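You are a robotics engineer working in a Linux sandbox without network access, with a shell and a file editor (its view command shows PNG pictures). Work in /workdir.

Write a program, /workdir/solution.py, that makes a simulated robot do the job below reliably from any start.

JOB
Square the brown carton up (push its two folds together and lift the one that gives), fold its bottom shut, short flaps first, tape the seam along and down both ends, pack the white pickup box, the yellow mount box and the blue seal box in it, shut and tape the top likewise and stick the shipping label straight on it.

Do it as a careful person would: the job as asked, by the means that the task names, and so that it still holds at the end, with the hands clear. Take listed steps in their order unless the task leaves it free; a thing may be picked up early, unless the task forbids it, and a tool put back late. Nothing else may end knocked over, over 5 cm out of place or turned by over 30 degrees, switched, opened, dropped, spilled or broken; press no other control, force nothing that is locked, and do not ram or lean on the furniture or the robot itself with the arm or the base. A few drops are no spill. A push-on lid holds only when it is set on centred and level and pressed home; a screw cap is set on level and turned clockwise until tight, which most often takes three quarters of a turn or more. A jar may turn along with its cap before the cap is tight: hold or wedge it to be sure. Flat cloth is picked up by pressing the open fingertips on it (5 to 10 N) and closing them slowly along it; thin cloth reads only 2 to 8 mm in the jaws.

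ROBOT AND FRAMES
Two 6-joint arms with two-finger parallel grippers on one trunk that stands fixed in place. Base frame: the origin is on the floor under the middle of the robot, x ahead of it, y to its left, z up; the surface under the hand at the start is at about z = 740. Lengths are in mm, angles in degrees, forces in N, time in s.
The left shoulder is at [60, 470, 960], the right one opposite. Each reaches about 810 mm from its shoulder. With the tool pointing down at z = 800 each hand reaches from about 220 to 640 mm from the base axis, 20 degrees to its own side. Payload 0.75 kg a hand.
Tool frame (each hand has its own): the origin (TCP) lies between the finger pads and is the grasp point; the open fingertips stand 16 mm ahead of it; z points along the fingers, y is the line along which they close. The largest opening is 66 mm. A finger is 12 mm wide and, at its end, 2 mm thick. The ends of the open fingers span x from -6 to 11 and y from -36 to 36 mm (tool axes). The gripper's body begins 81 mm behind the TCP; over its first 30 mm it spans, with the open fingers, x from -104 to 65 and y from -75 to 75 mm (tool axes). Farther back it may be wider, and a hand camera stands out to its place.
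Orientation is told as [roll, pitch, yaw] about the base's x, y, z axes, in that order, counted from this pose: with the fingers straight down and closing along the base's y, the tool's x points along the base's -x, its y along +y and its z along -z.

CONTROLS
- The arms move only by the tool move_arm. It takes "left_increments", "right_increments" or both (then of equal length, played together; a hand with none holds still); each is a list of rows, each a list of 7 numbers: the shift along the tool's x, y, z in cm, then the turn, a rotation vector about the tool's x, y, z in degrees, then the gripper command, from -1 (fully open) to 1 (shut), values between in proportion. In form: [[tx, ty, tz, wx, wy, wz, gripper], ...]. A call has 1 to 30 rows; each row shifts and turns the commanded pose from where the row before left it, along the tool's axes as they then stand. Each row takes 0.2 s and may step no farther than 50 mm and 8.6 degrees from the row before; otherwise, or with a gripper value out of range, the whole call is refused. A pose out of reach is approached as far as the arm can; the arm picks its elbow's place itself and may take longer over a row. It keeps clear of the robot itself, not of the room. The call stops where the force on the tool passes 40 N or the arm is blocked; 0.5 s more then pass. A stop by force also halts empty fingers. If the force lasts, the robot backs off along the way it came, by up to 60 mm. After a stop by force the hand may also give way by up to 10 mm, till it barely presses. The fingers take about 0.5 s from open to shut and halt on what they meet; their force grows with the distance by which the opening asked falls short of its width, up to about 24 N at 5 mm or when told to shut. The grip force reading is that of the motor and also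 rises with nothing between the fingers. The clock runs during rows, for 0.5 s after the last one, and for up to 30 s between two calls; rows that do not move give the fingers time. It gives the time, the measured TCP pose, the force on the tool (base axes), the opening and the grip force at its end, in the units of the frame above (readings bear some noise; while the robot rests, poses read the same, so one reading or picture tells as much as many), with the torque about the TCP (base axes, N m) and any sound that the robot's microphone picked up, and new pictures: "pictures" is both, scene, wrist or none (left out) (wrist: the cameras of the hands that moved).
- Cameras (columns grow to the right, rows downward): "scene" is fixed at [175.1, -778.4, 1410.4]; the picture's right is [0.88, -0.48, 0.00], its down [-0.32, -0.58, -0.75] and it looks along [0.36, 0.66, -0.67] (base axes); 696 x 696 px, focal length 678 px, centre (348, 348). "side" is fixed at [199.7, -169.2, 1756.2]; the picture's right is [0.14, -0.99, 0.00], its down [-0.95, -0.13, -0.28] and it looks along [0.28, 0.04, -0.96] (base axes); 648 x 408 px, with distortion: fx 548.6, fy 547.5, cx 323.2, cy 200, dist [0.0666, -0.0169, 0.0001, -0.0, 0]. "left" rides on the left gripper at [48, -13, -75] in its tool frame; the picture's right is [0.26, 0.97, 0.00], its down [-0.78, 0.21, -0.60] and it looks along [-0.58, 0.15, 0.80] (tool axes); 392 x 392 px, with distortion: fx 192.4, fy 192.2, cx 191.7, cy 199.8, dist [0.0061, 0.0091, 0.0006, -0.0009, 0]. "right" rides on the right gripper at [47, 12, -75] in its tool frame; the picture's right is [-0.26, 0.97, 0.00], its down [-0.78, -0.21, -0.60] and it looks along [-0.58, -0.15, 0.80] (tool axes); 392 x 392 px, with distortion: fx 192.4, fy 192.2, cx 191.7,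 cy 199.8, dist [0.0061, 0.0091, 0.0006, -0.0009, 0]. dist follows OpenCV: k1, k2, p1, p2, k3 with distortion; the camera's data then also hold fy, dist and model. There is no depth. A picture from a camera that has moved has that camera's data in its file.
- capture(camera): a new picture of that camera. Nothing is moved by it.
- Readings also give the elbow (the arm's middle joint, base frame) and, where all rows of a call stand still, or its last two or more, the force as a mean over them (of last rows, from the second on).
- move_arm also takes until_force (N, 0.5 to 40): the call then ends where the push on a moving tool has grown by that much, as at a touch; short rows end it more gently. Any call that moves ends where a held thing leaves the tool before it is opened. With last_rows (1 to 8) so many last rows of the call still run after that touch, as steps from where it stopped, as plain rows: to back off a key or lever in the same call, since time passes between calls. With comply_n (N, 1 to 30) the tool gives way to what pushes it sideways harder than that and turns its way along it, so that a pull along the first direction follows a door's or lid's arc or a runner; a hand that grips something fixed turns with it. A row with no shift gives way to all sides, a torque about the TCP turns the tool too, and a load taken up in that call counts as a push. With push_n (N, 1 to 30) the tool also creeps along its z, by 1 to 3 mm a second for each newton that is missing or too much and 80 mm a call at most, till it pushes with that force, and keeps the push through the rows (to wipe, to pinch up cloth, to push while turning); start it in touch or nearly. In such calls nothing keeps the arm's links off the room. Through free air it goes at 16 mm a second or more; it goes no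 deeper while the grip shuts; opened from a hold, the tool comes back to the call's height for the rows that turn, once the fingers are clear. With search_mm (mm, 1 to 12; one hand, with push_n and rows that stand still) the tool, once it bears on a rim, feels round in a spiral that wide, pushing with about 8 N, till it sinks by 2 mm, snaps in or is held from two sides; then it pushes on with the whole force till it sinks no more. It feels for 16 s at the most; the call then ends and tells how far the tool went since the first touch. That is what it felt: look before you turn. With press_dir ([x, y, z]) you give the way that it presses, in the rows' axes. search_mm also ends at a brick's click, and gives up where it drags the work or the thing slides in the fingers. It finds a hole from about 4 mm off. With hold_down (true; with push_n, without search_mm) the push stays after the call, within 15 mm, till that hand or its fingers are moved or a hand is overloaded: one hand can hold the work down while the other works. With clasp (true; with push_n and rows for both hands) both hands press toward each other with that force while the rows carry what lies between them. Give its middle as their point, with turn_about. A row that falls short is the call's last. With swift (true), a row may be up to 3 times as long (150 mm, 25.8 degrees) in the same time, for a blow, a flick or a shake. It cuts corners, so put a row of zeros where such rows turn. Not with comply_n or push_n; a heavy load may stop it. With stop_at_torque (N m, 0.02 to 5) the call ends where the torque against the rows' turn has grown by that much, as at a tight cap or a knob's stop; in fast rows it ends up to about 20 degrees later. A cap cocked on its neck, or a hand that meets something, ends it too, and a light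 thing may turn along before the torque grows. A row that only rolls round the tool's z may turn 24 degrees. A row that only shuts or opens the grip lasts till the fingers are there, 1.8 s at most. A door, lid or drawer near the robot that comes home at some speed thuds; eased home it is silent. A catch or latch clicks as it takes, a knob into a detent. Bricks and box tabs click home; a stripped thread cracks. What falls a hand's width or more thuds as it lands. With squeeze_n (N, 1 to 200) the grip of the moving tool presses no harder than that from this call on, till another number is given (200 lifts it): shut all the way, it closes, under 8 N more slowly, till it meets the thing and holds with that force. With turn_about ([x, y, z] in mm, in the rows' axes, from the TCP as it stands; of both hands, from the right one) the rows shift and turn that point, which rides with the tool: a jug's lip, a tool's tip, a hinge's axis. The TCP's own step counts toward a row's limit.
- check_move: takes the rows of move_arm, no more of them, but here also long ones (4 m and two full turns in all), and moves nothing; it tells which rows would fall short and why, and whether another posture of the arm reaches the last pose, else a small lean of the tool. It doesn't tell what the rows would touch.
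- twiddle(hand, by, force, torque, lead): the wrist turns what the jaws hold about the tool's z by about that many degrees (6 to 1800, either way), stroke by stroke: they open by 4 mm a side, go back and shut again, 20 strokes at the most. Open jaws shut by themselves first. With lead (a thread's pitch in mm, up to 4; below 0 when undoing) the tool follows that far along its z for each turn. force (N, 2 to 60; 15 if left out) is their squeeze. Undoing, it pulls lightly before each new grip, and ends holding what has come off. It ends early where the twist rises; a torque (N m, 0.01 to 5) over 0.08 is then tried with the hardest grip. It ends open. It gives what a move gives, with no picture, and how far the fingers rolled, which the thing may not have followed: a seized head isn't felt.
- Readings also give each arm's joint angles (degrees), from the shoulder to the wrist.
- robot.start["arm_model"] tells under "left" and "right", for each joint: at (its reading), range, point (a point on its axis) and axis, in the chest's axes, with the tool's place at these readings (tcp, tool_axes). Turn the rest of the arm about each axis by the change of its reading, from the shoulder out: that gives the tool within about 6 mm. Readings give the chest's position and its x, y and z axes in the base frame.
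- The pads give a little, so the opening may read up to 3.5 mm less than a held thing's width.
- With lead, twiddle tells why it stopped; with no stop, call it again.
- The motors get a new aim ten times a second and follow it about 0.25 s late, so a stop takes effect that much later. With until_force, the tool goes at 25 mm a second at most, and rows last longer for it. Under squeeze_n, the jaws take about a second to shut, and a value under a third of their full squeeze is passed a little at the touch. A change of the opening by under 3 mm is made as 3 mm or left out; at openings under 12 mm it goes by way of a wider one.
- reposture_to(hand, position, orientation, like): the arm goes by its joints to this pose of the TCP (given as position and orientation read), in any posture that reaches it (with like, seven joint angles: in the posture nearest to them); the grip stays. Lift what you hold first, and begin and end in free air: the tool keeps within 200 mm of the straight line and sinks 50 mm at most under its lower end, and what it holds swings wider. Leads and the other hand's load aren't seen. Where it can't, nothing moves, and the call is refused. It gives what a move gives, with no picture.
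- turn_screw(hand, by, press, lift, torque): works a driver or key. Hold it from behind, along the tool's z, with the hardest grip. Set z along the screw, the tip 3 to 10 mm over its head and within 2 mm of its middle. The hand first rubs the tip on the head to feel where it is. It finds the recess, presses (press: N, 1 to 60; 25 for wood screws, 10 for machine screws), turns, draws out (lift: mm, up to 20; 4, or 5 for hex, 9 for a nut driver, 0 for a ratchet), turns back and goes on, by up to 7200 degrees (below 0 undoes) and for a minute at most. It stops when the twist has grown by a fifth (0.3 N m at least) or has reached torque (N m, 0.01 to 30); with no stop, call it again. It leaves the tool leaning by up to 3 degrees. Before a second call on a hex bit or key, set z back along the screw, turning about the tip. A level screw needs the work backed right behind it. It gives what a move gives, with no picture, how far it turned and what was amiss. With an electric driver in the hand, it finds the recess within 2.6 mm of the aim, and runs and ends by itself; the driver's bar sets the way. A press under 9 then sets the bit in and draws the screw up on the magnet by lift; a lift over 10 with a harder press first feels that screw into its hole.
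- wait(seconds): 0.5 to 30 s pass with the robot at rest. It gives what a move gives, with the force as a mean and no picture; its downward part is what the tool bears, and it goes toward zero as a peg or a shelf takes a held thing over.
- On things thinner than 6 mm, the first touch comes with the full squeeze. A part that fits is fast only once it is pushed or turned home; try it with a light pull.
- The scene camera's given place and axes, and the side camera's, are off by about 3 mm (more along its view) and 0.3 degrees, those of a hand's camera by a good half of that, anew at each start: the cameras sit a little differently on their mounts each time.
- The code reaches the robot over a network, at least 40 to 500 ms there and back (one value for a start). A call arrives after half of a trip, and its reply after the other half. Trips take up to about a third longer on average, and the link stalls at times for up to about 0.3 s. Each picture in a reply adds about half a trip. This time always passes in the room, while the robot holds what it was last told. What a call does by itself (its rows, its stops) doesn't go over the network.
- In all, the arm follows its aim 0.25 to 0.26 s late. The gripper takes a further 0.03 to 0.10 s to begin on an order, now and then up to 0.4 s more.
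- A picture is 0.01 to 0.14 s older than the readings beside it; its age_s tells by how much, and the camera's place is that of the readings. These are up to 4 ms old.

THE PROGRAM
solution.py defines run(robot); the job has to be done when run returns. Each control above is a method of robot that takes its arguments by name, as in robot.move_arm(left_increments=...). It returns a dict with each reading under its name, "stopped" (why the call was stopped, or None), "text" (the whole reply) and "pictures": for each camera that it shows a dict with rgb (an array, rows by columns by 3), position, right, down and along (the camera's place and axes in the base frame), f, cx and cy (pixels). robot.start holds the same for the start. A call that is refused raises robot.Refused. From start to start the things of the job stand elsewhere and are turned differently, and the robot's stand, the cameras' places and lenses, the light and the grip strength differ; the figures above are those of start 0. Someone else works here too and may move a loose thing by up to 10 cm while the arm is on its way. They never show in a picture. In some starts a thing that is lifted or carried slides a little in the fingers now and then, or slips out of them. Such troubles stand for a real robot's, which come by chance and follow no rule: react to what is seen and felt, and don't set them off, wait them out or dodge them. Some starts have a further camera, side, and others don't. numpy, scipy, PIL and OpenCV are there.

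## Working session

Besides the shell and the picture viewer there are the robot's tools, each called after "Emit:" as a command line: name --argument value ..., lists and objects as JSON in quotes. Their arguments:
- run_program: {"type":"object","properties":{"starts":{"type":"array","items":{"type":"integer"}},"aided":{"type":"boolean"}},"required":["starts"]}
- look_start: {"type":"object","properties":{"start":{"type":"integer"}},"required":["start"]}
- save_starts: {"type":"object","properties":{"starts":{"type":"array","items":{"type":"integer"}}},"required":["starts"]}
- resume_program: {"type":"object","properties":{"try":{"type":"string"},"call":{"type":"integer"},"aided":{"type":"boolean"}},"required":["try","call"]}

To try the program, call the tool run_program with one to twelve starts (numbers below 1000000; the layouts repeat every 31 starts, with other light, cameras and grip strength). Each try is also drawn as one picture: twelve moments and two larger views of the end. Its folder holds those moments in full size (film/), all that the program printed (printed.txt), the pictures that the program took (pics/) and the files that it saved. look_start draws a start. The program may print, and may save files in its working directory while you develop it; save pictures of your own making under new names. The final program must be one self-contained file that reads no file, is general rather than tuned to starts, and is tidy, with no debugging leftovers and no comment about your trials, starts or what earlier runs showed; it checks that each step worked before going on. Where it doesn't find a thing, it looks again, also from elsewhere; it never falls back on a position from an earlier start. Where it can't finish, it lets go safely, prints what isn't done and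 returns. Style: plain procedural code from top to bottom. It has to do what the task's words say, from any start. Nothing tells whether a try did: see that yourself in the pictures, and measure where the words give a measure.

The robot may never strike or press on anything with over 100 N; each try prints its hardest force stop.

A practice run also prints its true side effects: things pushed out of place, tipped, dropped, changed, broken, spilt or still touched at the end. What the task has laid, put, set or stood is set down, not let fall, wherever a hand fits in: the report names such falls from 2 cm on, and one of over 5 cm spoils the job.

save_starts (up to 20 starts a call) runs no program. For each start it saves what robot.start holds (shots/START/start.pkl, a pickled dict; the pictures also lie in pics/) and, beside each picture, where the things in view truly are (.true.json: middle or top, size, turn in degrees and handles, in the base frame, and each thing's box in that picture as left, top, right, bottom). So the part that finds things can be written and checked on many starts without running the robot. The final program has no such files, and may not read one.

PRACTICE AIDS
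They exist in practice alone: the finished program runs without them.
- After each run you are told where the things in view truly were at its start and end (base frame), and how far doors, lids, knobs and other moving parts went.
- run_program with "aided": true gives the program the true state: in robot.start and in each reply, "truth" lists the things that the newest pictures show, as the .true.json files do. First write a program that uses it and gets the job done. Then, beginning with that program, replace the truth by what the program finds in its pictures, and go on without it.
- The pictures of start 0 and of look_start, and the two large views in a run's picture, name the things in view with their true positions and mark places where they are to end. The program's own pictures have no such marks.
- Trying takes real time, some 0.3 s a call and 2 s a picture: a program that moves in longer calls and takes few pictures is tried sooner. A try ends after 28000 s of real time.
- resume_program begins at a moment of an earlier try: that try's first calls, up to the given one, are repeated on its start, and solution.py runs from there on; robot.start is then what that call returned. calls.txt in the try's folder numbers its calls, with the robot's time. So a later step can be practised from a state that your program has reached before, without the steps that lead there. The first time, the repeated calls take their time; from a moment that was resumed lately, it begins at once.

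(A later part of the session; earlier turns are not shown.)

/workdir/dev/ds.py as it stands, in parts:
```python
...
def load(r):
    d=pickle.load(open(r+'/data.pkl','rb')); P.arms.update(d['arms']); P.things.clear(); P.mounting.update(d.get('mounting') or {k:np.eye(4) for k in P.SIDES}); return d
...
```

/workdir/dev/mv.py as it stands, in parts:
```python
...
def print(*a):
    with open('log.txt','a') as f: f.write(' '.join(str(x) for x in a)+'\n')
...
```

```bash
cd /workdir/dev; cat p/5_erect.py p/9_run.py
```

```text
# ---------------------------------------------------------------- erecting the carton

ACROSS = -90.0  # the carton's yaw when its long walls face the robot


def carton_views():
    carton, views = things[CARTON], []
    middle = carton.frame[:3, 3]
    for side in sorted(SIDES, key=lambda side: -np.abs(joints_aimed(side) - REST).max()):
        tilt = 15 if carton.skew < 15 else 45
        views.append(look_at(side, middle, tilt, bearing(middle - SHOULDER[side]), 290, -10))
        rest(side)
    return views


def overlap(views, state):
    """The share of the carton's picture in that state, and of the brown round it, that is both."""
    both = either = 0
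    for view in views:
        shape = paint(view, camera_of(view), corners(solids_of(state)))
        seen = (cv2.dilate(shape, np.ones((41, 41), np.uint8)) > 0) & (view.hidden == 0)
        if world.label == "laid":
            seen &= white(view) < 0.7
        card, shape = brown(view)[seen] > 0.3, shape[seen] > 0
        both, either = both + (card & shape).sum(), either + (card | shape).sum()
    return both / max(either, 3000)


def moved(state, shift):
    return SimpleNamespace(**{**vars(state), "place": state.place + shift})


def fit_carton(views, state):
    """Fits the carton's place, skew and bent flaps to the views, from a state on; gives the merit and the new state."""
    bent = [flap for flap, angle in state.flaps.items() if angle < 75]

    def fitted(values):
        flaps = {**state.flaps, **dict(zip(bent, values[4:]))}
        return SimpleNamespace(place=values[:3], upright=state.upright, skew=values[3], flaps=flaps)

    values, support, _ = fit_shape(views, brown, lambda values: solids_of(fitted(values)),
                                   [*state.place, state.skew, *map(state.flaps.get, bent)],
                                   np.array([15, 15, 5, 3 if state.upright else 8] + [6] * len(bent)))
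    return overlap(views, fitted(values)) + support / 4, fitted(values)


def measure_carton(in_doubt=False):
    """Finds the carton anew with both hands' cameras, in the state that it should be in, or else in another one."""
    carton, views = things[CARTON], carton_views()
    states = [carton_state(), *carton.others]

    def best(starts):
        results = [fit_carton(views, start) for start in starts]
        return max(results, key=lambda result: result[0] + 0.03 * (result[1].upright == carton.upright))

    def sought(state):
        shifts = product(range(-90, 91, 30), range(-90, 91, 30), range(-40, 41, 20))
        return max((moved(state, shift) for shift in shifts), key=lambda start: overlap(views[:2], start))

    merit, state = best(states if in_doubt else states[:1])
    if merit < 1.04:
        merit, state = best([*states, *map(sought, states)])
    if merit < 0.96:
        views += second_survey()
        evidence, points = from_above(views, lambda view: 2 * brown(view) - 0.5, TABLE + 80, WORKSPACE, 8)
        place, _ = best_place(evidence, points, oblong(LONG, SHORT, 40), 180, state.place[2] + np.arange(-90, 90, 10))
        states += [moved(other, place - other.place) for other in states]
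        merit, state = best([state, *states, *map(sought, states)])
    note(CARTON, [*state.place, state.skew, *(a for a in state.flaps.values() if a < 75)], merit)
    if merit < 0.9:
        raise Trouble("the carton is not as expected")
    carton.upright, carton.skew, carton.flaps = state.upright, max(state.skew, FLAT), state.flaps
    carton.others, world.doubtful = [], []
    set_carton(state.place)


def pressing_flat(place, sides, lead):
    """Open fingertips on the flat carton; the hands stand side by side when it has turned by `lead` more."""
    frame, spacing = on_table(*place) @ pose(orientation=rz(lead)), 98 * (len(sides) - 1)
    tools = {side: leaning((SIGN[side] * spacing, -spacing / 4, 3.4 * CARD), 0, 90 + 20 * SIGN[side]) for side in sides}
    return {side: eased(side, frame @ tool) for side, tool in tools.items()}


def drag(start, end, sides, lead):
    """Slides the flat carton over the table under the pressing fingertips."""
    stage = pressing_flat(start, sides, lead)
    jaws(sides, OPEN)
    bring({side: over(side, tool, 45) for side, tool in stage.items()})
    go(raised(stage, 12), step=12)
    lags = {side: (tool_aimed(side)[:3, 3] - tool_now(side)[:3, 3]) * (1, 1, 0) for side in sides}
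    count = int(max(norm((end - start)[:2]) / 25, abs(end[2] - start[2]) / 10)) + 1
    for share in (0, *shares(count), 1, 1):
        stage = pressing_flat(start + (end - start) * share, sides, lead)
        move({side: pushing(side, shifted(stage[side], lags[side]), -5.5 * Z) for side in sides}, step=9)
        for side in sides:
            lag = lags[side] + 0.7 * (apply(stage[side], TIP) - apply(tool_now(side), TIP)) * (1, 1, 0)
            lags[side] = lag / max(1, norm(lag) / 45)
    move({side: pushing(side, tool_now(side), -4 * Z) for side in sides}, step=12)
    move({side: over(side, tool_now(side), 50) for side in sides}, step=15)
    set_carton(end)


def next_drag(start, goal):
    """The stroke that takes the flat carton nearest to its goal, of those that have room."""
    solids, edges, choice = obstacles([CARTON, "table", "stand"]), wire(FLAT_SHAPE[::3] + FLAT_SHAPE[1::3], 40), []
    turn = np.clip(goal[2] - start[2], -35, 35)
    for along, sideways, turning, sides in product((1, 0.5, 0), (1, 0.5, 0), (1, 0.5, 0), (SIDES, [RIGHT], [LEFT])):
        end = start + np.array([along, sideways, 0]) * (goal - start) + (0, 0, turning * turn)
        if (len(sides) == 2 or not turning) and norm((end - start) * (1, 1, 4)) > 8:
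            choice.append((norm((goal - end) * (1, 1, 4)) + 20 * (len(sides) == 1), end, sides))
    for _, end, sides in sorted(choice, key=lambda entry: entry[0]):
        places, lead = np.linspace(start, end, 4), ACROSS - (start[2] + end[2]) / 2
        stages = [pressing_flat(place, sides, lead) for place in places]
        if (max(abs(tool[2, 2] + 1) for stage in stages for tool in stage.values()) < 1 - cos(12)
                and min(gap(apply(on_table(*place), edges), solids) for place in places[1:]) > 3
                and room_for(stages, [CARTON, "table"]) > 10):
            return end, sides, lead
    raise Trouble("the flat carton cannot be slid into place")


def slide_into_place():
    for _ in range(9):
        measure_carton()
        start = place_of(things[CARTON].frame)
        start[2] = ACROSS + wrap(start[2] - ACROSS)
        if (np.abs(world.flat_place - start) < (12, 15, 5)).all():
            return
        drag(start, *next_drag(start, world.flat_place))
    raise Trouble("the flat carton does not follow the fingers")


def left_fold(place, skew):
    """The frame on the table under the fold at the left end of the front wall."""
    return on_table(*place) @ pose(-(LONG + SHORT * cos(skew)) / 2 * X)


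def at_left_fold(fold, x, z):
    return fold @ leaning((x - 3, 0, z), 50, 0, 90, at=TIP - 2 * Y)


def at_right_fold(fold, x, z):
    return fold @ leaning((x + 8.5, -world.dodge, z), 46, 180 - world.dodge, at=TIP_EDGE)


def push_folds_together(force):
    """Squeezes the flat carton between its folds, lifts the right one and swings it up, sliding it to the middle."""
    fold, width = left_fold(place_of(things[CARTON].frame), FLAT), LONG + SHORT
    slide, floor = np.clip(fold[1, 3] - 85, 0, 120), dict.fromkeys(SIDES, 0)

    def apart_by(out, z):
        return {LEFT: at_left_fold(fold, -out, z), RIGHT: at_right_fold(fold, width + out, z)}

    def squeeze(x, z, push, press=0, slid=0):
        """Gives the distance between the fingertips that this leads to."""
        left = at_left_fold(fold, slid, floor[LEFT] + 5 * (slid > 0))
        right = at_right_fold(fold, x + slid, floor[RIGHT] + z)
        move({LEFT: pushing(LEFT, left, push * fold[:3, 0] + (2 * fold[:3, 0] if slid > 0 else -2.5 * Z)),
              RIGHT: pushing(RIGHT, right, -push * fold[:3, 0] - press * Z)}, step=6)
        tips = [apply(inverse(fold) @ tool_now(side), TIP) for side in SIDES]
        note("squeeze", push, *tips)
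        return norm(tips[1] - tips[0])

    def swing_up(skew, push):
        return squeeze(LONG + SHORT * cos(skew), SHORT * sin(skew) - 8, push, slid=slide * max(skew - 45, 0) / 52)

    jaws(SIDES, 0)
    bring(apart_by(15, 70))
    go(apart_by(10, 12))
    stage = apart_by(7, 0)
    move({side: pushing(side, stage[side], -6 * Z) for side in SIDES}, step=4)
    floor = {side: tool_now(side)[2, 3] - stage[side][2, 3] for side in SIDES}
    note("floor", *floor.values())
    for push in (force, force + 3):
        for out, part in ((7, 0), (0, 0.25), (0, 0.6), (0, 1)):
            span = squeeze(width + 2 * out, 0, part * push, 2.5, -out)
        squeeze(width, 5, push)
        squeeze(width, 15, push)
        for skew, part in ((14, 0.75), (22, 0.5), (32, 0.3)):
            given = span - swing_up(skew, part * push)
        if given > 5:
            break
        squeeze(width, 10, 8)
    if 5 < given < 24:
        for skew, push in ((45, 4), (48, 4), (60, 3), (75, 2), (88, 2), (97, 2)):
            swing_up(skew, push)
        away = (15, 150), (45, 165), (60, 200)
        move(*({RIGHT: at_right_fold(fold, slide + LONG + out, z)} for out, z in away), step=6)
        things[CARTON].skew = 38.0
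        set_carton(place_of(fold @ pose((slide + (LONG + SHORT * cos(38)) / 2) * X)))
    else:
        move({side: tool_now(side) for side in SIDES}, step=6)
        withdraw([RIGHT], 70 * Z + 20 * fold[:3, 0])
    withdraw([LEFT], 22 * Z - 20 * fold[:3, 0])
    withdraw([LEFT], 95 * Z - 50 * fold[:3, 0])


def overbend():
    """Swings the walls well past square, so that they spring back to square."""
    carton = things[CARTON]
    fold, start = left_fold(place_of(carton.frame), carton.skew), min(carton.skew, 85)

    def fork(skew, tilt=18, inward=58, lift=0, push=0, press=0):
        corner = np.array([LONG + 6 + SHORT * cos(skew) - inward, 0, 2 * CARD + SHORT * sin(skew) + lift])
        tool = fold @ leaning(corner, tilt, 180, 90, at=np.array([0, OPEN / 2 + 1, TIP[2]]))
        return {RIGHT: pushing(RIGHT, eased(RIGHT, tool), -push * fold[:3, 0] - press * Z)}

    jaws([LEFT], 0)
    jaws([RIGHT], OPEN)
    bring({LEFT: at_left_fold(fold, -35, 40), **fork(start, 32, 35, 60)})
    go({LEFT: at_left_fold(fold, -12, 10)})
    move({LEFT: pushing(LEFT, at_left_fold(fold, -4, 2), 2 * fold[:3, 0])}, step=5)
    move(fork(start, 32, 35, 8), step=8)
    move(*(fork(skew, 32, 50, 5, 3) for skew in np.linspace(start + 2, 90, 6)), step=8)
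    move(fork(92, push=3, press=7), step=8)
    move({LEFT: at_left_fold(fold, -30, 15)}, {LEFT: at_left_fold(fold, -150, 200)}, step=20)
    rest(LEFT)
    there, back = ((110, 18), (125, 15), (139, 11)), ((135, 14, 12), (120, 24, 16), (100, 30, 20), (80, 30, 25))
    move(*(fork(skew, tilt, 58 - (skew - 90) / 5, push=2, press=6) for skew, tilt in there), step=8)
    note("overbent", apply(inverse(fold) @ tool_now(RIGHT), TIP))
    move(*(fork(skew, tilt, 50, lift) for skew, tilt, lift in back), step=8)
    withdraw([RIGHT], 90 * Z + 50 * fold[:3, 0])
    carton.skew = 85.0
    set_carton(place_of(fold @ pose((LONG + SHORT * cos(85)) / 2 * X)))


def square_up():
    carton = things[CARTON]
    for force in (22, 22, 23, 24, 24, 24):
        if carton.skew > 64:
            return
        if carton.skew < 15:
            slide_into_place()
        foresee(*({"skew": skew} for skew in (FLAT, 20, 55, 75)))
        if carton.skew < 15:
            push_folds_together(force)
        else:
            overbend()
        measure_carton(in_doubt=True)
    raise Trouble("the carton does not stay square")


def stand_up():
    """Takes the lying carton by the short flaps of its open end, pulls it square and stands it on its far end."""
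    carton = things[CARTON]
    if carton.upright:
        return
    square_up()
    start = carton.frame
    end = carton_frame((*world.spot, ACROSS), True, carton.solids)
    edge = np.array([0, end[2, 3] - TABLE, -SHORT / 2 - CARD])

    def pinch(frame, tilt=45, back=0, skew=91):
        wall = np.array([cos(skew), 0, sin(skew)])
        way = sin(tilt) * Y - cos(tilt) * wall
        middle = OPEN_END * (HINGE["left"] + FLAP - 15) * Y - 5 * wall - back * way
        return {side: frame @ aimed(middle + SIGN[side] * (LONG / 2 * X + CARD / 2 * np.cross(Y, wall)), way,
                                    np.cross(wall, Y), PAD) for side in SIDES}

    def tipped(angle):
        return end @ turned(rx(angle), edge)

    def carried(share):
        frame = blend(start, tipped(25), share)
        frame = shifted(frame, (TABLE - apply(frame, edge)[2] + min(15, 60 * share)) * Z)
        return pinch(frame, skew=np.interp(share, (0, 0.5), (carton.skew, 91)))

    foresee({"upright": True, "skew": 89.0, "place": place_of(end)})
    jaws(SIDES, 36)
    bring(raised(pinch(start, 45, 75, carton.skew), 50))
    move(pinch(start, 45, 75, carton.skew))
    go(pinch(start, 45, 35, carton.skew))
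    go(pinch(start, 45, 0, carton.skew), step=12)
    if not grip(SIDES, CARD, 10):
        raise Trouble("a short flap is not between the fingers")
    move(*map(carried, shares(12)), step=20, turn=8)
    move(pinch(tipped(25)), step=8)
    jaws(SIDES, 0, 3)
    move(*(raised(pinch(tipped(angle), 70 - angle), -5) for angle in (16, 8, 0)), step=8, pause=2)
    jaws(SIDES, 33)
    move({side: eased(side, shifted(tool, (-10, 0, 45)), 2) for side, tool in pinch(end, 85).items()})
    carton.upright, carton.skew = True, 89.0
    set_carton(place_of(end))
    measure_carton()
    if not carton.upright:
        raise Trouble("the carton does not stand")


# ---------------------------------------------------------------- the job

def work_zones():
    """The room that the carton and the hands need while it stands."""
    return placed(on_table(*world.spot, 0), [*disc((0, 0), 160, 0, 300, 4), cuboid((-90, -260, 30), (110, 260, 300))])


def squaring_zones(start, place):
    """The room that the flat carton needs on its way, and the hands at its folds."""
    flat = [cuboid((-195, -136, 0), (195, 136, 300))]
    return ([zone for step in np.linspace(start, place, 6) for zone in placed(on_table(*step), flat)]
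            + placed(on_table(*place), [cuboid((-330, -75, 0), (330, 95, 300))]))


def make_room():
    """Chooses where to work, and moves what is in the way there."""
    start = place_of(things[CARTON].frame)
    start[2] = ACROSS + wrap(start[2] - ACROSS)
    edge = 400 - inside_table((400, 0))
    x = max(edge + 85, 388)
    world.spot = np.array([x, SHOULDER[LEFT][1] - np.sqrt(565 ** 2 - (x - SHOULDER[LEFT][0]) ** 2)])
    movable, choice, least = [GUN, *BOXES], [], max(edge + 100, 405)
    for x, y, world.dodge in product(least + np.array([0, 10, 25]), range(-105, 31, 15), (0, 25)):
        place = np.array([x, y, ACROSS])
        fold, but = left_fold(place, FLAT), [CARTON, "table", *movable]
        if gap(apply(on_table(*place), wire(FLAT_SHAPE, 40)), obstacles(but)) > 8:
            room = room_for([{RIGHT: at_right_fold(fold, LONG + SHORT + 15, 0)}], but)
            zones = squaring_zones(start, place) + work_zones()
            cost = 20 * max(0, 22 - room) + 50 * len(in_the_way(zones)) + norm(place - start) / 4 + abs(x - 415)
            choice.append((cost + 1.5 * max(y + 95, 0) + 2 * world.dodge, place, world.dodge, zones))
    for _, world.flat_place, world.dodge, zones in sorted(choice, key=lambda entry: entry[0]):
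        if all(free_place(name, zones) is not None for name in in_the_way(zones)):
            note("plan", round(edge), world.spot, start, world.flat_place, world.dodge)
            return clear(zones)
    raise Trouble("the table has no room for the work")


def turn_over():
    if is_shut(OPEN_END):
        tip_over()
    stand_up()


def put_gun_back():
    gun, home = things[GUN], world.home_of_gun
    if apart(gun.frame, home, 20, 12) > 1:
        for shift in (0, 60, 120, 180, 240):
            spot = world.spot - (0, shift)
            frame = carton_frame((*spot, ACROSS), True, things[CARTON].solids) if shift else things[CARTON].frame
            if gap(apply(home, wire(gun.solids, 15)), placed(frame, things[CARTON].solids)) > 20:
                break
        if shift:
            turn_to(ACROSS, spot)
        rest(RIGHT)
        carry(GUN, LEFT, lambda: put(LEFT, home))


STEPS = [("find the things", find_things), ("make room", make_room), ("square the carton up", square_up),
         ("stand it bottom up", stand_up), ("shut and tape its bottom", shut_and_tape), ("turn it over", turn_over),
         ("pack the boxes", pack_boxes), ("shut and tape its top", shut_and_tape), ("stick the label on", stick_label),
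         ("put the tape gun back", put_gun_back), ("take the hands away", lambda: rest(*SIDES))]


def free_hands():
    """Takes the push off both hands, lets go of card, backs them off and puts back what they hold."""
    if CARTON in things:
        world.doubtful = [solid for state in things[CARTON].others for solid in solids_of(state)]
    for side, arm in arms.items():
        with suppress(Trouble):
            move({side: tool_now(side)}, step=10)
            if arm.held is None and arm.opening > arm.jaws + 1.5:
                jaws([side], arm.opening + 30)
    for side, arm in arms.items():
        for shift in (40 * (Z if arm.held else -tool_aimed(side)[:3, 2]), 60 * Z, 60 * Z, 60 * Z):
            if clearance(side, [joints_now(side)], obstacles()) < (80 if arm.held else 25):
                with suppress(Trouble):
                    withdraw([side], shift)
    for side in sorted(SIDES, key=lambda side: arms[side].held is not None):
        arm = arms[side]
        if arm.held:
            arm.hold = gun_hold() if arm.held == GUN else arm.hold
            put(side, arm.origin)
        rest(side)


def accomplish(what, step):
    """Does a step; where it goes wrong, frees the hands, sees what has become of the carton and goes on from there."""
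    for attempt in range(4):
        try:
            if attempt:
                free_hands()
                if CARTON in things:
                    measure_carton(in_doubt=True)
            step()
            return True
        except (Trouble, ValueError, cv2.error) as why:
            say(f"Could not {what}: {why}.")
    return False


def run(robot):
    wake(robot)
    for number, (what, step) in enumerate(STEPS):
        if not accomplish(what, step):
            with suppress(Trouble):
                free_hands()
            say("Not done: " + ", ".join(what for what, _ in STEPS[number:]) + ".")
            break
    else:
        say("The carton is packed, taped and labelled.")
    for flaw in world.flaws:
        say(f"Not as it should be: {flaw}.")
```

```bash
cd /workdir/dev; cat p/1_0motion.py
```

```text
# ---------------------------------------------------------------- moving the arms

TABLE = 740.0
FIXTURES = {"stand": cuboid((-420, -700, 735), (178, 700, 835)),
            "table": cuboid((-500, -1500, 640), (1500, 1500, TABLE))}
REST = np.array([5.0, -15, 85, 0, 100, 5])

# What is known of the arms and of the things on the table; run() fills these in.
world = SimpleNamespace(robot=None)
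arms = {}
things = {}


def say(text):
    print(text, flush=True)


def take_readings(reply):
    for side, arm in arms.items():
        if side + "_position" in reply:
            turn = Rotation.from_euler("xyz", reply[side + "_orientation"], degrees=True).as_matrix()
            coarse = np.delete(reply[side + "_joint angles"], 2)
            fine = joints_for(side, mounting[side] @ pose(reply[side + "_position"], turn @ DOWN), coarse)
            arm.read = fine if fine is not None and np.abs(fine - coarse).max() < 1.5 else coarse
            arm.opening = reply[side + "_opening"]
    return reply


def ask(control, **arguments):
    try:
        return take_readings(getattr(world.robot, control)(**arguments))
    except world.robot.Refused as why:
        raise Trouble(str(why)) from None


def check_grips():
    """Fingers that have shut on nothing have lost what they held; it lies about where the hand is."""
    for side, arm in arms.items():
        if arm.opening < arm.least:
            name = arm.held
            if name:
                things[name].frame = on_table(*place_of(tool_now(side) @ arm.hold))
            arm.held, arm.load, arm.least = None, None, -1
            raise Dropped(f"the {name or 'flap'} slipped out of the {side} hand")


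def joints_now(side):
    return arms[side].read + arms[side].offset


def joints_aimed(side):
    return arms[side].sent + arms[side].offset


def tool_now(side):
    return tool_pose(side, joints_now(side))


def tool_aimed(side):
    return tool_pose(side, joints_aimed(side))


def posture_for(side, tool, later=()):
    """The posture for a pose, with the wrist turned so that the later poses keep the joints off their limits."""
    def room(joints):
        least = margin(joints)
        for pose_ahead in later:
            joints = joints_for(side, eased(side, pose_ahead, 2), joints)
            least = min(least, margin(joints))
        return min(least, 25)

    joints = joints_for(side, tool)
    if joints is not None:
        joints = max(joints, wrap(joints * (1, 1, 1, 1, -1, 1) + (0, 0, 0, 180, 0, 180)), key=room)
    if margin(joints) < 0:
        raise Trouble(f"the {side} hand cannot reach {np.round(tool[:3, 3])}")
    return joints


def order_for(side, joints):
    """The pose to tell the robot for these readings of the joints."""
    return inverse(mounting[side]) @ tool_pose(side, joints)


def orders_for(side, poses):
    """What to tell the robot so that the hand goes through the poses, despite its sag and the joints' friction."""
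    arm, orders = arms[side], []
    joints, way = arm.sent, arm.way
    for goal in poses:
        before, joints = joints, joints_for(side, eased(side, goal, 2, 15), joints + arm.offset)
        if joints is None or margin(joints - arm.offset) < -1.5:
            raise Trouble(f"the {side} hand cannot reach {np.round(goal[:3, 3])}")
        tool, points, spindles = chain(side, joints)
        torques = HAND_WEIGHT * (np.cross(spindles, apply(tool, -100 * Z) - points) @ Z)
        if arm.held == GUN:
            torques += GUN_WEIGHT * (np.cross(spindles, apply(tool @ arm.hold, GUN_MIDDLE) - points) @ Z)
        joints = np.clip(joints - arm.offset, *(LIMITS + (0.2, -0.2)).T)
        way = np.clip(way + (joints - before) / 0.2, -1, 1)
        orders.append(order_for(side, joints + np.degrees(torques / 1000 / STIFFNESS) + way * FRICTION))
    return orders, joints, way


def apart(a, b, step, turn):
    return max(norm(b[:3, 3] - a[:3, 3]) / step, norm(rotation_vector(a[:3, :3].T @ b[:3, :3])) / turn)


def divided(stages, step, turn):
    """The stages from the second on, with as many between them as keeps the steps and turns this small."""
    return [{side: blend(a[side], b[side], share) for side in a} for a, b in zip(stages, stages[1:])
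            for share in shares(int(max(apart(a[side], b[side], step, turn) for side in a)) + 1)]


def rows_for(side, orders):
    steps = [inverse(a[side]) @ b[side] for a, b in zip(orders, orders[1:])]
    return [[*(step[:3, 3] / 10).tolist(), *rotation_vector(step[:3, :3]).tolist(), 1 - 2 * arms[side].jaws / OPEN]
            for step in steps]


def move(*stages, step=30, turn=7, pause=0, **options):
    """Moves through the stages, each a pose for one hand or both, and gives what was heard on the way."""
    sides, heard, done, shortfalls = list(stages[0]), "", 0, 0
    path = divided([{side: tool_aimed(side) for side in sides}, *stages], step, turn) + [stages[-1]] * pause
    plans = {side: orders_for(side, [stage[side] for stage in path]) for side in sides}
    orders = [{side: arms[side].told for side in sides}]
    orders += divided(orders + [{side: plans[side][0][k] for side in sides} for k in range(len(path))], 49, 8.4)
    while done < len(orders) - 1:
        part = orders[done:done + 31]
        reply = ask("move_arm", **{side + "_increments": rows_for(side, part) for side in sides}, **options)
        heard += str(reply.get("heard") or "")
        short = [int(re.search(r"\d+", text)[0]) for key, text in reply.items() if "out of reach" in key]
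        shortfalls += bool(short)
        if reply["stopped"] or shortfalls > 4:
            stand_still(sides)
            check_grips()
            # Card that only lay between open fingers also counts as a held thing when it leaves them.
            if "held thing" not in (reply["stopped"] or ""):
                raise Trouble(reply["stopped"] or "a hand cannot follow its way")
            rest_of_path = path[min(nearest(path, tool_now) + 1, len(path) - 1):]
            return heard + move(*rest_of_path, step=step + 1, turn=turn + 0.1, **options)
        if short:
            done += min(short) + nearest(part[min(short):], lambda side: order_for(side, arms[side].read))
            done = min(done + 1, len(orders) - 1)
            note("short", short, done, len(orders))
            for side in sides:
                restate(side, [order[side] for order in orders[:done + 1]])
        else:
            done += len(part) - 1
    for side in sides:
        arm = arms[side]
        arm.told, arm.way = orders[-1][side], plans[side][2]
        arm.sent = joints_for(side, tool_pose(side, plans[side][1]), arm.read)
    check_grips()
    return heard


def nearest(stages, pose_of):
    return int(np.argmin([sum(apart(pose_of(side), stage[side], 10, 3) for side in stage) for stage in stages]))


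def stand_still(sides):
    """After a stop, the robot aims at where the hands are."""
    for side in sides:
        arm = arms[side]
        arm.sent, arm.told, arm.way = arm.read.copy(), order_for(side, arm.read), np.zeros(6)


def restate(side, orders=None):
    """Tells the robot the hand's aim outright: the last of the orders, in the posture that they lead to.

    Steps that are added up let the aim wander, and can lose their way where the wrist is straight.
    """
    arm = arms[side]
    joints = arm.sent
    for order in orders or [arm.told]:
        joints = joints_for(side, eased(side, mounting[side] @ order, 1), joints)
    turn = Rotation.from_matrix(order[:3, :3] @ DOWN).as_euler("xyz", degrees=True)
    try:
        ask("reposture_to", hand=side, position=order[:3, 3].tolist(), orientation=turn.tolist(),
            like=np.insert(joints, 2, 0).tolist())
    except Trouble:
        ask("wait", seconds=0.5)


def settle(goals, within=1.5, tries=2):
    """Takes out the sag and the friction by which the soft arms fall short of their aim."""
    for _ in range(tries):
        better = {}
        for side, goal in goals.items():
            joints = joints_for(side, goal, joints_now(side))
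            if norm(goal[:3, 3] - tool_now(side)[:3, 3]) > within and joints is not None:
                better[side] = tool_pose(side, joints_aimed(side) + joints - joints_now(side))
        if better:
            move(better)


def near(goals, within):
    return all(norm(apply(goal, TIP) - apply(tool_now(side), TIP)) < within for side, goal in goals.items())


def go(*stages, **options):
    move(*stages, **options)
    settle(stages[-1])


def pushing(side, tool, force, at=TIP):
    """The aim that makes the soft arm push with this force at the hand's point `at` when it stands at `tool`."""
    tool = eased(side, tool, 6, 15)
    joints = joints_for(side, tool, joints_aimed(side))
    if joints is None:
        raise Trouble(f"the {side} hand cannot reach {np.round(tool[:3, 3])}")
    _, points, spindles = chain(side, joints)
    torques = np.cross(spindles, apply(tool, at) - points) @ force / 1000
    return tool_pose(side, joints + np.degrees(torques / STIFFNESS))


def jaws(sides, opening, squeeze=200):
    for side in sides:
        arms[side].jaws, arms[side].least = float(np.clip(opening, 0, OPEN)), -1
    move({side: tool_aimed(side) for side in sides}, pause=2, squeeze_n=squeeze)


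def grip(sides, width, squeeze=200):
    """Shuts the fingers, and tells whether they hold something about that wide."""
    jaws(sides, 0, squeeze)
    held = all(0.72 * width < arms[side].opening + 1.5 < width + 6 for side in sides)
    for side in sides if held else ():
        arms[side].least = max(arms[side].opening - 8, 0.8)
    return held


def raised(goals, height):
    return {side: shifted(goal, height * Z) for side, goal in goals.items()}


def withdraw(sides, shift):
    move({side: eased(side, shifted(tool_aimed(side), shift), 2) for side in sides})


def obstacles(but=()):
    known = [solid for name, thing in things.items() if name not in but and thing.frame is not None
             for solid in placed(thing.frame, thing.solids)]
    return known + world.doubtful + [solid for name, solid in FIXTURES.items() if name not in but]


def arm_points(side, joints):
    """Points of the hand with its load, and points along the middle of the arm's links."""
    tool, points, _ = chain(side, joints)
    hand = hand_points(max(arms[side].opening, arms[side].jaws))
    if arms[side].load is not None:
        hand = np.vstack([hand, arms[side].load])
    return apply(tool, hand), np.vstack([np.linspace(points[2], points[3], 12), np.linspace(points[1], points[2], 8)])


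def clearance(side, postures, solids, other=None):
    """The least room that the arm has in these postures, from the solids and from the other arm."""
    hand, links = (np.vstack(part) for part in zip(*(arm_points(side, joints) for joints in postures)))
    far_hand, far_links = map(cKDTree, arm_points(OTHER[side], joints_now(OTHER[side]) if other is None else other))
    room = [gap(hand, solids), gap(links, solids) - 30]
    for tree, points, thickness in ((far_hand, hand, 0), (far_hand, links, 30),
                                    (far_links, hand, 30), (far_links, links, 60)):
        room.append(tree.query(points, distance_upper_bound=thickness + 60)[0].min() - thickness)
    return min(room)


def between(a, b):
    return [a + (b - a) * share for share in shares(int(np.abs(b - a).max() / 4.5) + 1)]


def room_for(stages, but=()):
    """The least room that the arms have in the stages, from their joints' limits and from everything known."""
    solids, least = obstacles(but), 999
    for stage in stages:
        postures = {side: joints_for(side, tool) for side, tool in stage.items()}
        least = min(least, *(4 * (margin(joints) - 3) for joints in postures.values()))
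        if least < 0:
            break
        least = min(least, *(clearance(side, [joints], solids, postures.get(OTHER[side], REST))
                             for side, joints in postures.items()))
    return least


def travel(side, goal, want=25):
    """Takes a hand to a pose, or to a posture, by a way that keeps clear of everything known."""
    start, end = joints_aimed(side), goal if goal.ndim == 1 else posture_for(side, goal)
    solids = obstacles()
    ends = [(tool_pose(side, joints), clearance(side, [joints], solids) - 2) for joints in (start, end)]
    if ends[1][1] < 0:
        raise Trouble(f"the {side} hand has no room where it is to go")
    least = min(5, *(room for _, room in ends)) - 1

    def retreats(joints):
        tool = tool_pose(side, joints)
        back = unit((SHOULDER[side] - tool[:3, 3]) * (1, 1, 0))
        shifts = (60 * Z, 140 * Z, 90 * (back + Z), 200 * back + 130 * Z, 100 * back + 240 * Z, -70 * tool[:3, 2])
        vias = [joints_for(side, eased(side, shifted(tool, shift)), joints) for shift in shifts]
        return [[]] + [[via] for via in vias if margin(via) > 6]

    def grade(a, b):
        """From 0 for the least room that will do to 1 for all that is wanted, which is less near the way's ends."""
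        groups = {}
        for joints in between(a, b):
            close = [room for tool, room in ends if apart(tool_pose(side, joints), tool, 70, 25) < 1]
            groups.setdefault(min([want, *close]), []).append(joints)
        return min((clearance(side, group, solids) - least) / (wanted - least) for wanted, group in groups.items())

    routes = [[start, *a, *middle, *b, end] for a in retreats(start) for b in retreats(end) for middle in ([], [REST])]
    grades, best, most = {}, None, 0
    for route in sorted(routes, key=lambda r: np.abs(np.diff(r, axis=0)).max(1).sum()):
        room = 1
        for a, b in zip(route, route[1:]):
            if room > most:
                key = a.tobytes() + b.tobytes()
                if key not in grades:
                    grades[key] = grade(a, b)
                room = min(room, grades[key])
        if room > most:
            best, most = route, room
    if best is None:
        raise Trouble(f"the {side} hand finds no free way")
    note("way", most, least)
    postures = [joints for a, b in zip(best, best[1:]) for joints in between(a, b)]
    move(*({side: tool_pose(side, joints)} for joints in postures), step=46, turn=8.2)
    restate(side)


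def rest(*sides):
    for side in sides:
        if np.abs(joints_aimed(side) - REST).max() > 8:
            travel(side, REST)


def bring(stage, *later):
    """Takes both hands to their poses, with the wrists turned as suits the later stages, and the freer hand first."""
    postures = {side: posture_for(side, tool, [ahead[side] for ahead in later]) for side, tool in stage.items()}
    for side in sorted(stage, key=lambda side: -clearance(side, [postures[side]], [])):
        if clearance(side, [postures[side]], []) < 25:
            rest(OTHER[side])
        travel(side, postures[side])


def wake(robot):
    vars(world).update(robot=robot, packed=[], packing=None, doubtful=[], flaws=[], home_of_gun=None,
                       label="on its feeder")
    things.clear()
    for side in SIDES:
        mounting[side] = np.eye(4)
        arms[side] = SimpleNamespace(offset=np.zeros(6), held=None, load=None, jaws=OPEN, least=-1)
    take_readings(robot.start)
    stand_still(SIDES)
    for side, arm in arms.items():
        arm.lens = arm.mount = inverse(tool_now(side)) @ camera_in(robot.start["pictures"][side])
```

Emit:
save_starts --starts '[243,245,247]'

```text
shots/243: start.pkl, pics/000_scene.true.json, pics/000_right.true.json, pics/000_left.true.json, pics/000_side.true.json
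shots/245: start.pkl, pics/000_scene.true.json, pics/000_right.true.json, pics/000_left.true.json, pics/000_side.true.json
shots/247: start.pkl, pics/000_scene.true.json, pics/000_right.true.json, pics/000_left.true.json, pics/000_side.true.json
```

```bash
cd /workdir; ls runs/099_start247/pics | grep png | tr '\n' ' '; echo; ls runs/099_start243/pics | grep png | tr '\n' ' '; echo; cat dev/pv.py; cat dev/dall; cat dev/h.py | head -120; ls dev
```

```text
000_left.png 000_right.png 000_scene.png 000_side.png 006_left.png 009_left.png 013_left.png 016_left.png 020_left.png 026_right.png 029_right.png 033_right.png 036_right.png 040_right.png 045_right.png 049_right.png 053_right.png 056_right.png 062_right.png 066_right.png 070_right.png 079_left.png 083_left.png 088_left.png 092_left.png 095_left.png 100_left.png 104_left.png 111_right.png 117_left.png 120_left.png 125_left.png 131_left.png 149_left.png 154_left.png 171_left.png 176_left.png 193_left.png 199_right.png 220_right.png 226_left.png 243_right.png 248_left.png 284_left.png 290_right.png 316_right.png 321_left.png 346_right.png 351_left.png 367_right.png 373_left.png 396_left.png 401_right.png 436_left.png 439_left.png 452_right.png 457_left.png 478_left.png 481_left.png 493_left.png 498_right.png 517_left.png 522_right.png 545_left.png 548_left.png 559_right.png 564_left.png 587_left.png 590_left.png 
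000_left.png 000_right.png 000_scene.png 000_side.png 006_left.png 009_left.png 013_left.png 016_left.png 020_left.png 026_right.png 029_right.png 033_right.png 036_right.png 040_right.png 045_right.png 049_right.png 053_right.png 059_right.png 062_right.png 066_right.png 070_right.png 079_left.png 083_left.png 086_left.png 090_left.png 095_left.png 099_left.png 102_left.png 109_right.png 115_left.png 118_left.png 123_left.png 128_left.png 145_left.png 149_left.png 165_left.png 169_left.png 188_left.png 193_right.png 219_right.png 224_left.png 259_left.png 264_right.png 291_right.png 296_left.png 321_right.png 326_left.png 340_right.png 346_left.png 369_left.png 374_right.png 395_right.png 401_left.png 421_right.png 427_left.png 442_right.png 448_left.png 
# pv.py RUN from to : montage of the program's own pictures
import sys,glob,cv2,numpy as np,os
d=glob.glob(f'/workdir/runs/{sys.argv[1]}*')[0]; a,b=map(int,sys.argv[2:4]); s=int(os.environ.get('S',390)); n=int(os.environ.get('N',4))
F=sorted((int(os.path.basename(f).split('_')[0]),f) for f in glob.glob(d+'/pics/*.png'))
F=[x for x in F if a<=x[0]<=b]; w=np.zeros((s*((len(F)+n-1)//n),s*n,3),np.uint8)
for i,(c,f) in enumerate(F):
    im=cv2.resize(cv2.imread(f),(s,s),interpolation=cv2.INTER_CUBIC); cv2.putText(im,os.path.basename(f)[:-4],(5,22),0,.7,(0,0,255),2); w[s*(i//n):s*(i//n+1),s*(i%n):s*(i%n+1)]=im
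cv2.imwrite('/tmp/a.png',w); print([c for c,_ in F])
#!/bin/bash
cd /workdir/dev; (python3 dryrun.py 0 1 4 5 7 8 9 10 11 12 15 > /tmp/a.txt & python3 dryrun.py 16 20 21 22 23 24 25 26 28 30 > /tmp/b.txt; wait; cat /tmp/a.txt /tmp/b.txt) > /tmp/c.txt; echo ok: $(grep " ok " /tmp/c.txt | cut -d' ' -f1); grep FAIL /tmp/c.txt | cut -c1-200 | head -6
# dev harness: taps the robot, logs, keeps views and truth, checkpoints
import os; os.environ['OMP_NUM_THREADS']=os.environ['OPENBLAS_NUM_THREADS']='1'
import sys,os,pickle,time,traceback,copy,glob,numpy as np,cv2
cv2.setNumThreads(1)
sys.path.insert(0,'/workdir/dev')
import prog as P, lay
from scipy.spatial.transform import Rotation as Rot
np.set_printoptions(suppress=True,precision=0,linewidth=250)
D=dict(calls=0,truth={},first={},views=[],log=[],clock=0.,tag='',last={},scene=set())
def fmt(x):
    if isinstance(x,(float,np.floating)): return '%.2f'%x if abs(x)<1.5 else '%.0f'%x
    if isinstance(x,(np.ndarray,tuple,list)): return '['+' '.join('%.0f'%v if not isinstance(v,str) else v for v in np.ravel(x))+']'
    return str(x)
def log(*a):
    with open('log.txt','a') as f: f.write('%d %.0f '%(D['calls'],D['clock'])+' '.join(map(fmt,a))+'\n')
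def _say(t):
    tb=sys.exc_info()[2]; log('SAY',t,str([(x.name,x.lineno) for x in traceback.extract_tb(tb) if x.name!='g'][1:]) if tb else '')
    if tb: scene('trouble')
P.say=_say
class Tap:
    def __init__(s,r): s.r=r; s.start=r.start; s.Refused=r.Refused; s.see(r.start)
    def see(s,r):
        D['clock']=r.get('clock',D['clock'])
        if r.get('truth') and (r.get('pictures') or not D['last']):
            D['last']={t['name']:t for t in r['truth']}; D['truth'].update(D['last'])
            if D['tag'] in('','find_things'):
                for k,t in D['last'].items(): D['first'].setdefault(k,t)
    def __getattr__(s,n):
        def f(**k):
            r=getattr(s.r,n)(**k); D['calls']+=1; s.see(r)
            D['log'].append((D['calls'],n,D['tag'],{a:b for a,b in r.items() if a not in('pictures','text','truth')},{s:a.sent.copy() for s,a in P.arms.items()}))
            if r.get('stopped'): log('STOP',r['stopped'][:100])
            if r.get('heard') and 'rip' not in str(r['heard']): log('heard',str(r['heard'])[:60])
            return r
        return f
def true_carton(t=None):
    t=t or D['last']; X,Y,Z=np.eye(3); th=next((t['brown carton %s wall'%n]['now'] for n in('left','right') if 'brown carton %s wall'%n in t),87)
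    e=np.array([P.cos(th),0,P.sin(th)]); n=np.array([-e[2],0,e[0]]); A=[];B=[]
    for k,m in {'front':-75*e-1.75*Z,'back':75*e+1.75*Z,'left':-110*X+1.75*n,'right':110*X-1.75*n}.items():
        w=t.get('brown carton' if k=='front' else f'brown carton {k} wall')
        if w: A.append(m); B.append(w['centre'])
        for end,s in(('bottom',-1),('top',1)):
            w=t.get(f'brown carton {k} {end} flap')
            if w and 'pivot' in w: A.append(m+s*Y*P.HINGE[k]); B.append(w['pivot'])
    if len(A)<3: return None,th
    A=np.array(A);B=np.array(B,float); R=Rot.align_vectors(B-B.mean(0),A-A.mean(0))[0].as_matrix(); return P.pose(B.mean(0)-R@A.mean(0),R),th
def carton_text():
    K,th=true_carton(); t=D['last']
    return 'true '+(fmt(P.place_of(K))+' z%.0f'%K[2,3] if K is not None else '')+' sk%.0f '%th+' '.join(n[13]+n.split()[3][0].upper()+'%.0f'%v['now'] for n,v in sorted(t.items(),key=lambda x:x[0].split()[::-1]) if 'flap' in n and 'now' in v and abs(v['now'])>1.5)
def scene(tag=''):
    p=P.world.robot.capture(camera='scene')['pictures']['scene']; cv2.imwrite('s%04d_%s.jpg'%(D['calls'],tag.replace(' ','_')),p['rgb'][...,::-1]); log('scene',tag,carton_text())
def note(*a):
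    if a[0]=='way' and a[1]>=1: return
    x=()
    if a[0]==P.CARTON: x=(carton_text(),)
    elif a[0] in lay.NAMES:
        F=lay.frame(D['truth'],a[0])
        if F is not None:
            e=a[1]-P.place_of(F); e[2]=P.wrap(e[2],360 if a[0]==P.GUN else 90 if 'blue' in a[0] else 180); x=('err',e)
    log(*a,*x)
    if a[0] in D['scene']: scene(a[0])
P.note=note
_snap=P.snapshot
def snapshot(side,*a,**k):
    v=_snap(side,*a,**k); w=P.SimpleNamespace(**{k:x for k,x in vars(v).items() if k not in('colour','red','green','blue','hidden')})
    w.truth=D['last']; w.tag=D['tag']; w.call=D['calls']; w.hold=getattr(P.arms[side],'hold',None); w.carton=copy.deepcopy(P.things.get(P.CARTON)); D['views'].append(w); return v
P.snapshot=snapshot
def state(): return dict(arms=P.arms,things=P.things,mounting=P.mounting,world={k:v for k,v in vars(P.world).items() if k!='robot'},calls=D['calls'],truth=D['truth'],first=D['first'])
def wrapf(name):
    f=getattr(P,name)
    def g(*a,**k):
        old,D['tag']=D['tag'],name; log('>>',name,*[x for x in a if isinstance(x,str)]); pickle.dump(state(),open('ck%d.pkl'%D['calls'],'wb'))
        try: return f(*a,**k)
        finally: D['tag']=old
    setattr(P,name,g); P.STEPS[:]=[(s[0],g if s[1] is f else s[1],*s[2:]) for s in P.STEPS]
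for n in 'find_things make_room pick put drag push_folds_together overbend stand_up swing fold_short_flaps start_back_flap shut_long_flaps run_tape tip_over spread_long_flaps pack stick_label put_gun_back free_hands search tape_is_whole hold_shut_carton peel_label lay_label lies_inside move_away slide_free'.split():
    if hasattr(P,n): wrapf(n)
def restore(robot,run,call):
    d=pickle.load(open(glob.glob(f'/workdir/runs/{run}*')[0]+f'/ck{call}.pkl','rb'))
    P.arms.update(d['arms']); P.things.update(d['things']); P.mounting.update(d['mounting']); vars(P.world).update(doubtful=[],packing=None,flaws=[],label='on its feeder'); vars(P.world).update(d['world']); P.world.robot=robot
    for a in P.arms.values(): vars(a).setdefault('least',-1)
    if P.CARTON in P.things: vars(P.things[P.CARTON]).setdefault('others',[])
    D.update(calls=call,truth=d['truth'],first=d['first'],tag='resumed')
def steps(a,b=None):
    for s in P.STEPS[a:b]:
        if not P.accomplish(*s): log('GAVE UP',s[0]); return
def guard(f):
    def run(robot):
        t=time.time(); r=Tap(robot)
        try: f(r)
        except Exception as e:
            tb=traceback.extract_tb(sys.exc_info()[2]); log('ERROR',str([(x.name,x.lineno) for x in tb[1:] if x.name!='g']),repr(e))
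            try: scene('error')
            except Exception: pass
        log('end, real %.0f s, cpu %.0f'%(time.time()-t,time.process_time())); pickle.dump(dict(state(),views=D['views'],log=D['log']),open('data.pkl','wb'))
    return run
def true_roller():
    """true roller place, lean and roll in the seam's frame (aided, takes a scene picture)"""
    r=P.world.robot.capture(camera='scene'); t={x['name']:x for x in r['truth']}; g=t.get('red tape gun')
    if not g: return ('unseen',)
    K=true_carton(t)[0]; S=P.seam_frame() ; c,h=P.apply(P.inverse(S),[g['centre'],g['handles'][0]])
    G=(P.inverse(S)@P.tool_now('left')@P.arms['left'].hold)[:3,:3]; C,H=np.array([0,0,29.]),np.array([-93,-20,29.])
    zt=P.unit(G[:,2]*(1,1,0))*P.sin(g['tilt'])+P.Z*P.cos(g['tilt'])
    R=Rot.align_vectors([P.unit(h-c),zt],[P.unit(H-C),P.Z],[5,1])[0].as_matrix()
    return 'TRUE',c+R@(P.ROLLER-C),'l%.0f'%P.bearing((-R[2,0],-R[0,0])),'tilt',g['tilt'],'o%.1f'%P.arms['left'].opening,'K',(P.apply(P.inverse(S),K[:3,3])[:2] if K is not None else '')
def watch_roller():
    def n(*a):
        if a[0]=='roller': log('r',a[2],a[4][:9],*true_roller())
        else: note(*a)
    P.note=n
__pycache__
base.py
build.sh
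cal.pkl
cal1.pkl
cal1.py
cal2.py
cal3.py
chk.py
col.py
corners.py
crop.py
dall
dry.py
dryrun.py
ds.py
ed.py
far.py
final.py
final_prog.py
findonly.py
fr.py
full.py
full_in.py
grips.py
gun.py
h.py
kt.py
l
lay.py
layouts.pkl
mkds.py
mock.py
mont.py
mv.py
near.py
p
prog.py
pv.py
sum.py
t_blue.py
t_blue2.py
t_box.py
t_box2.py
t_cal.py
t_col.py
t_find.py
t_gun.py
t_label.py
t_loc.py
t_model.py
t_model2.py
t_stat.py
t_tape.py
t_tape2.py
tapef.py
top.py
tp.py
undef.py
views.py
vis.py
```

```bash
cd /workdir; S=300 N=5 python3 dev/pv.py 099_start247 396 481; cp /tmp/a.png /tmp/b.png; S=300 N=5 python3 dev/pv.py 099_start243 259 374; python3 - <<'E'
import pickle
for s in (243,245,247):
    d=pickle.load(open(f'/workdir/shots/{s}/start.pkl','rb'))
    m=d['arm_model']['left']
    print(s,[ (j['point']) for j in (m['joints'] if 'joints' in m else [])][:2] if isinstance(m,dict) else m, list(m.keys()) if isinstance(m,dict) else '')
E
sed -n 1,80p dev/dryrun.py
```

```text
[396, 401, 436, 439, 452, 457, 478, 481]
[259, 264, 291, 296, 321, 326, 340, 346, 369, 374]
243 [] ['at', 'range', 'point', 'axis', 'slides', 'tcp', 'tool_axes']
245 [] ['at', 'range', 'point', 'axis', 'slides', 'tcp', 'tool_axes']
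247 [] ['at', 'range', 'point', 'axis', 'slides', 'tcp', 'tool_axes']
# whole job on the kinematic mock with perfect perception
import os; os.environ['OMP_NUM_THREADS']=os.environ['OPENBLAS_NUM_THREADS']='1'
import sys,traceback,time,numpy as np,cv2,pickle
from mock import *
np.set_printoptions(suppress=True,precision=0,linewidth=200)
EDGE={0:328,8:328,30:285}
def fake(n):
    T=lay.truth(n)
    def find():
        P.things[P.CARTON]=P.SimpleNamespace(upright=False,skew=P.FLAT,flaps={},others=[]); f=lay.flat_truth(T); P.set_carton(f)
        for k in lay.NAMES:
            F=lay.frame(T,k)
            if F is None and k==P.GUN: F=P.on_table(600,280,-85)
            if F is not None: P.things[k]=P.SimpleNamespace(frame=F,solids=P.SHAPES[k])
        e=EDGE.get(n,min(f[0]-165,250)); P.world.table=T.get('edge',np.array([[e,-650],[880,-650],[880,500],[e,500]],np.float32))
    P.STEPS[0]=('find',find)
P.snapshot=lambda s:None
P.locate=lambda name,*a,**k:None if name==P.FEEDER and P.arms['right'].jaws==0 else P.things[name].frame
P.fit_carton=lambda views,state:(2,state)
def grip(sides,w,sq=200): P.jaws(sides,0,sq); return True
P.grip=grip
def whole():
    P.turn_to(P.ACROSS); seam=P.seam_frame()
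    for side in P.SIDES:
        end=-P.SIGN[side]
        for x,tilt in ((P.END,50),(P.END/2,10)): P.look_at(side,P.apply(seam,end*x*P.X),tilt,P.bearing(-end*seam[:3,0]),170,0)
        P.rest(side)
    return True
P.tape_is_whole=whole
def lab():
    top=P.label_place(); P.look_at('left',top[:3,3],5,P.bearing(top[:3,3]-P.SHOULDER['left']),150); return (0,0,0)
P.label_on_top=lab
_j=P.jaws
def jaws(sides,o,sq=200):
    _j(sides,o,sq)
    if o==0 and sq<200:
        for s in sides: P.arms[s].opening=3
P.jaws=jaws
_m=P.move
P.move=lambda *a,**k:_m(*a,**k)+'rip'
P.pushing=lambda side,tool,force,at=None:tool
import warnings; warnings.simplefilter('ignore')
_r=P.orders_for
LOW={}; NEAR={}
def rows_for(side,poses):
    q=P.arms[side].sent; fn=next(f.name for f in traceback.extract_stack()[::-1] if f.name not in('rows_for','move','go','<lambda>','<dictcomp>','settle','jaws','withdraw'))
    for T in poses:
        q=P.joints_for(side,T,q)
        if q is None: break
        m=min(P.margin(q),abs(q[4])+3)
        g=P.gap(P.arm_points(side,q)[0],[P.FIXTURES['stand']])
        if g<NEAR.get((fn,side),14): NEAR[fn,side]=g
        if m<LOW.get((fn,side),(99,))[0]: LOW[fn,side]=(m,q)
        if m<0: print('   joints',side,q); break
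    return _r(side,poses)
P.orders_for=rows_for; P.HAND_WEIGHT=P.HAND_WEIGHT*0; P.FRICTION=P.FRICTION*0; P.GUN_WEIGHT=0
_t=P.travel
def travel(side,goal,*a,**k):
    try: return _t(side,goal,*a,**k)
    except P.Trouble as e:
        if 'no room' in str(e) or 'no free way' in str(e):
            end=goal if goal.ndim==1 else P.joints_for(side,goal); al=list(P.FIXTURES)+list(P.things)
            raise P.Trouble(str(e)[:22]+str({n[:6]:round(c) for n in al+['other'] for c in [P.clearance(side,[end],P.obstacles([m for m in al if m!=n]))] if c<15}))
        raise
P.travel=travel
def dry(n,watch=None,verbose=False):
    fake(n); r=Mock(n); r.watch=watch; P.wake(r); t=time.time(); out=[]
    P.note=lambda *a:out.append(a) if a[0] in("plan","label way") else print(n,"WAY",r.what,traceback.extract_stack()[-3].name,"%.2f %.0f"%a[1:]) if a[0]=="way" and a[1]<0.6 else None
    try:
        for what,step in P.STEPS: r.what=what; step()
        print(n,'ok sim %.0f cpu %.0f'%(r.t,time.time()-t),*out[0][1:],*out[-1][1:])
    except P.Trouble as e:
        tb=traceback.extract_tb(sys.exc_info()[2]); print(n,'FAIL',what,[(x.name,x.lineno) for x in tb[1:] if 'prog' in x.filename][-4:],e,*(out[0][1:] if out else ()))
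    if verbose:
        for k,(m,q) in LOW.items():
            if m<10: print('   ',*k,'%.0f'%m,q)
    if NEAR: print(n,'STAND',*['%s/%s %.0f'%(k[0],k[1][0],v) for k,v in NEAR.items()])
    LOW.clear(); NEAR.clear()
    return r
if __name__=='__main__':
```

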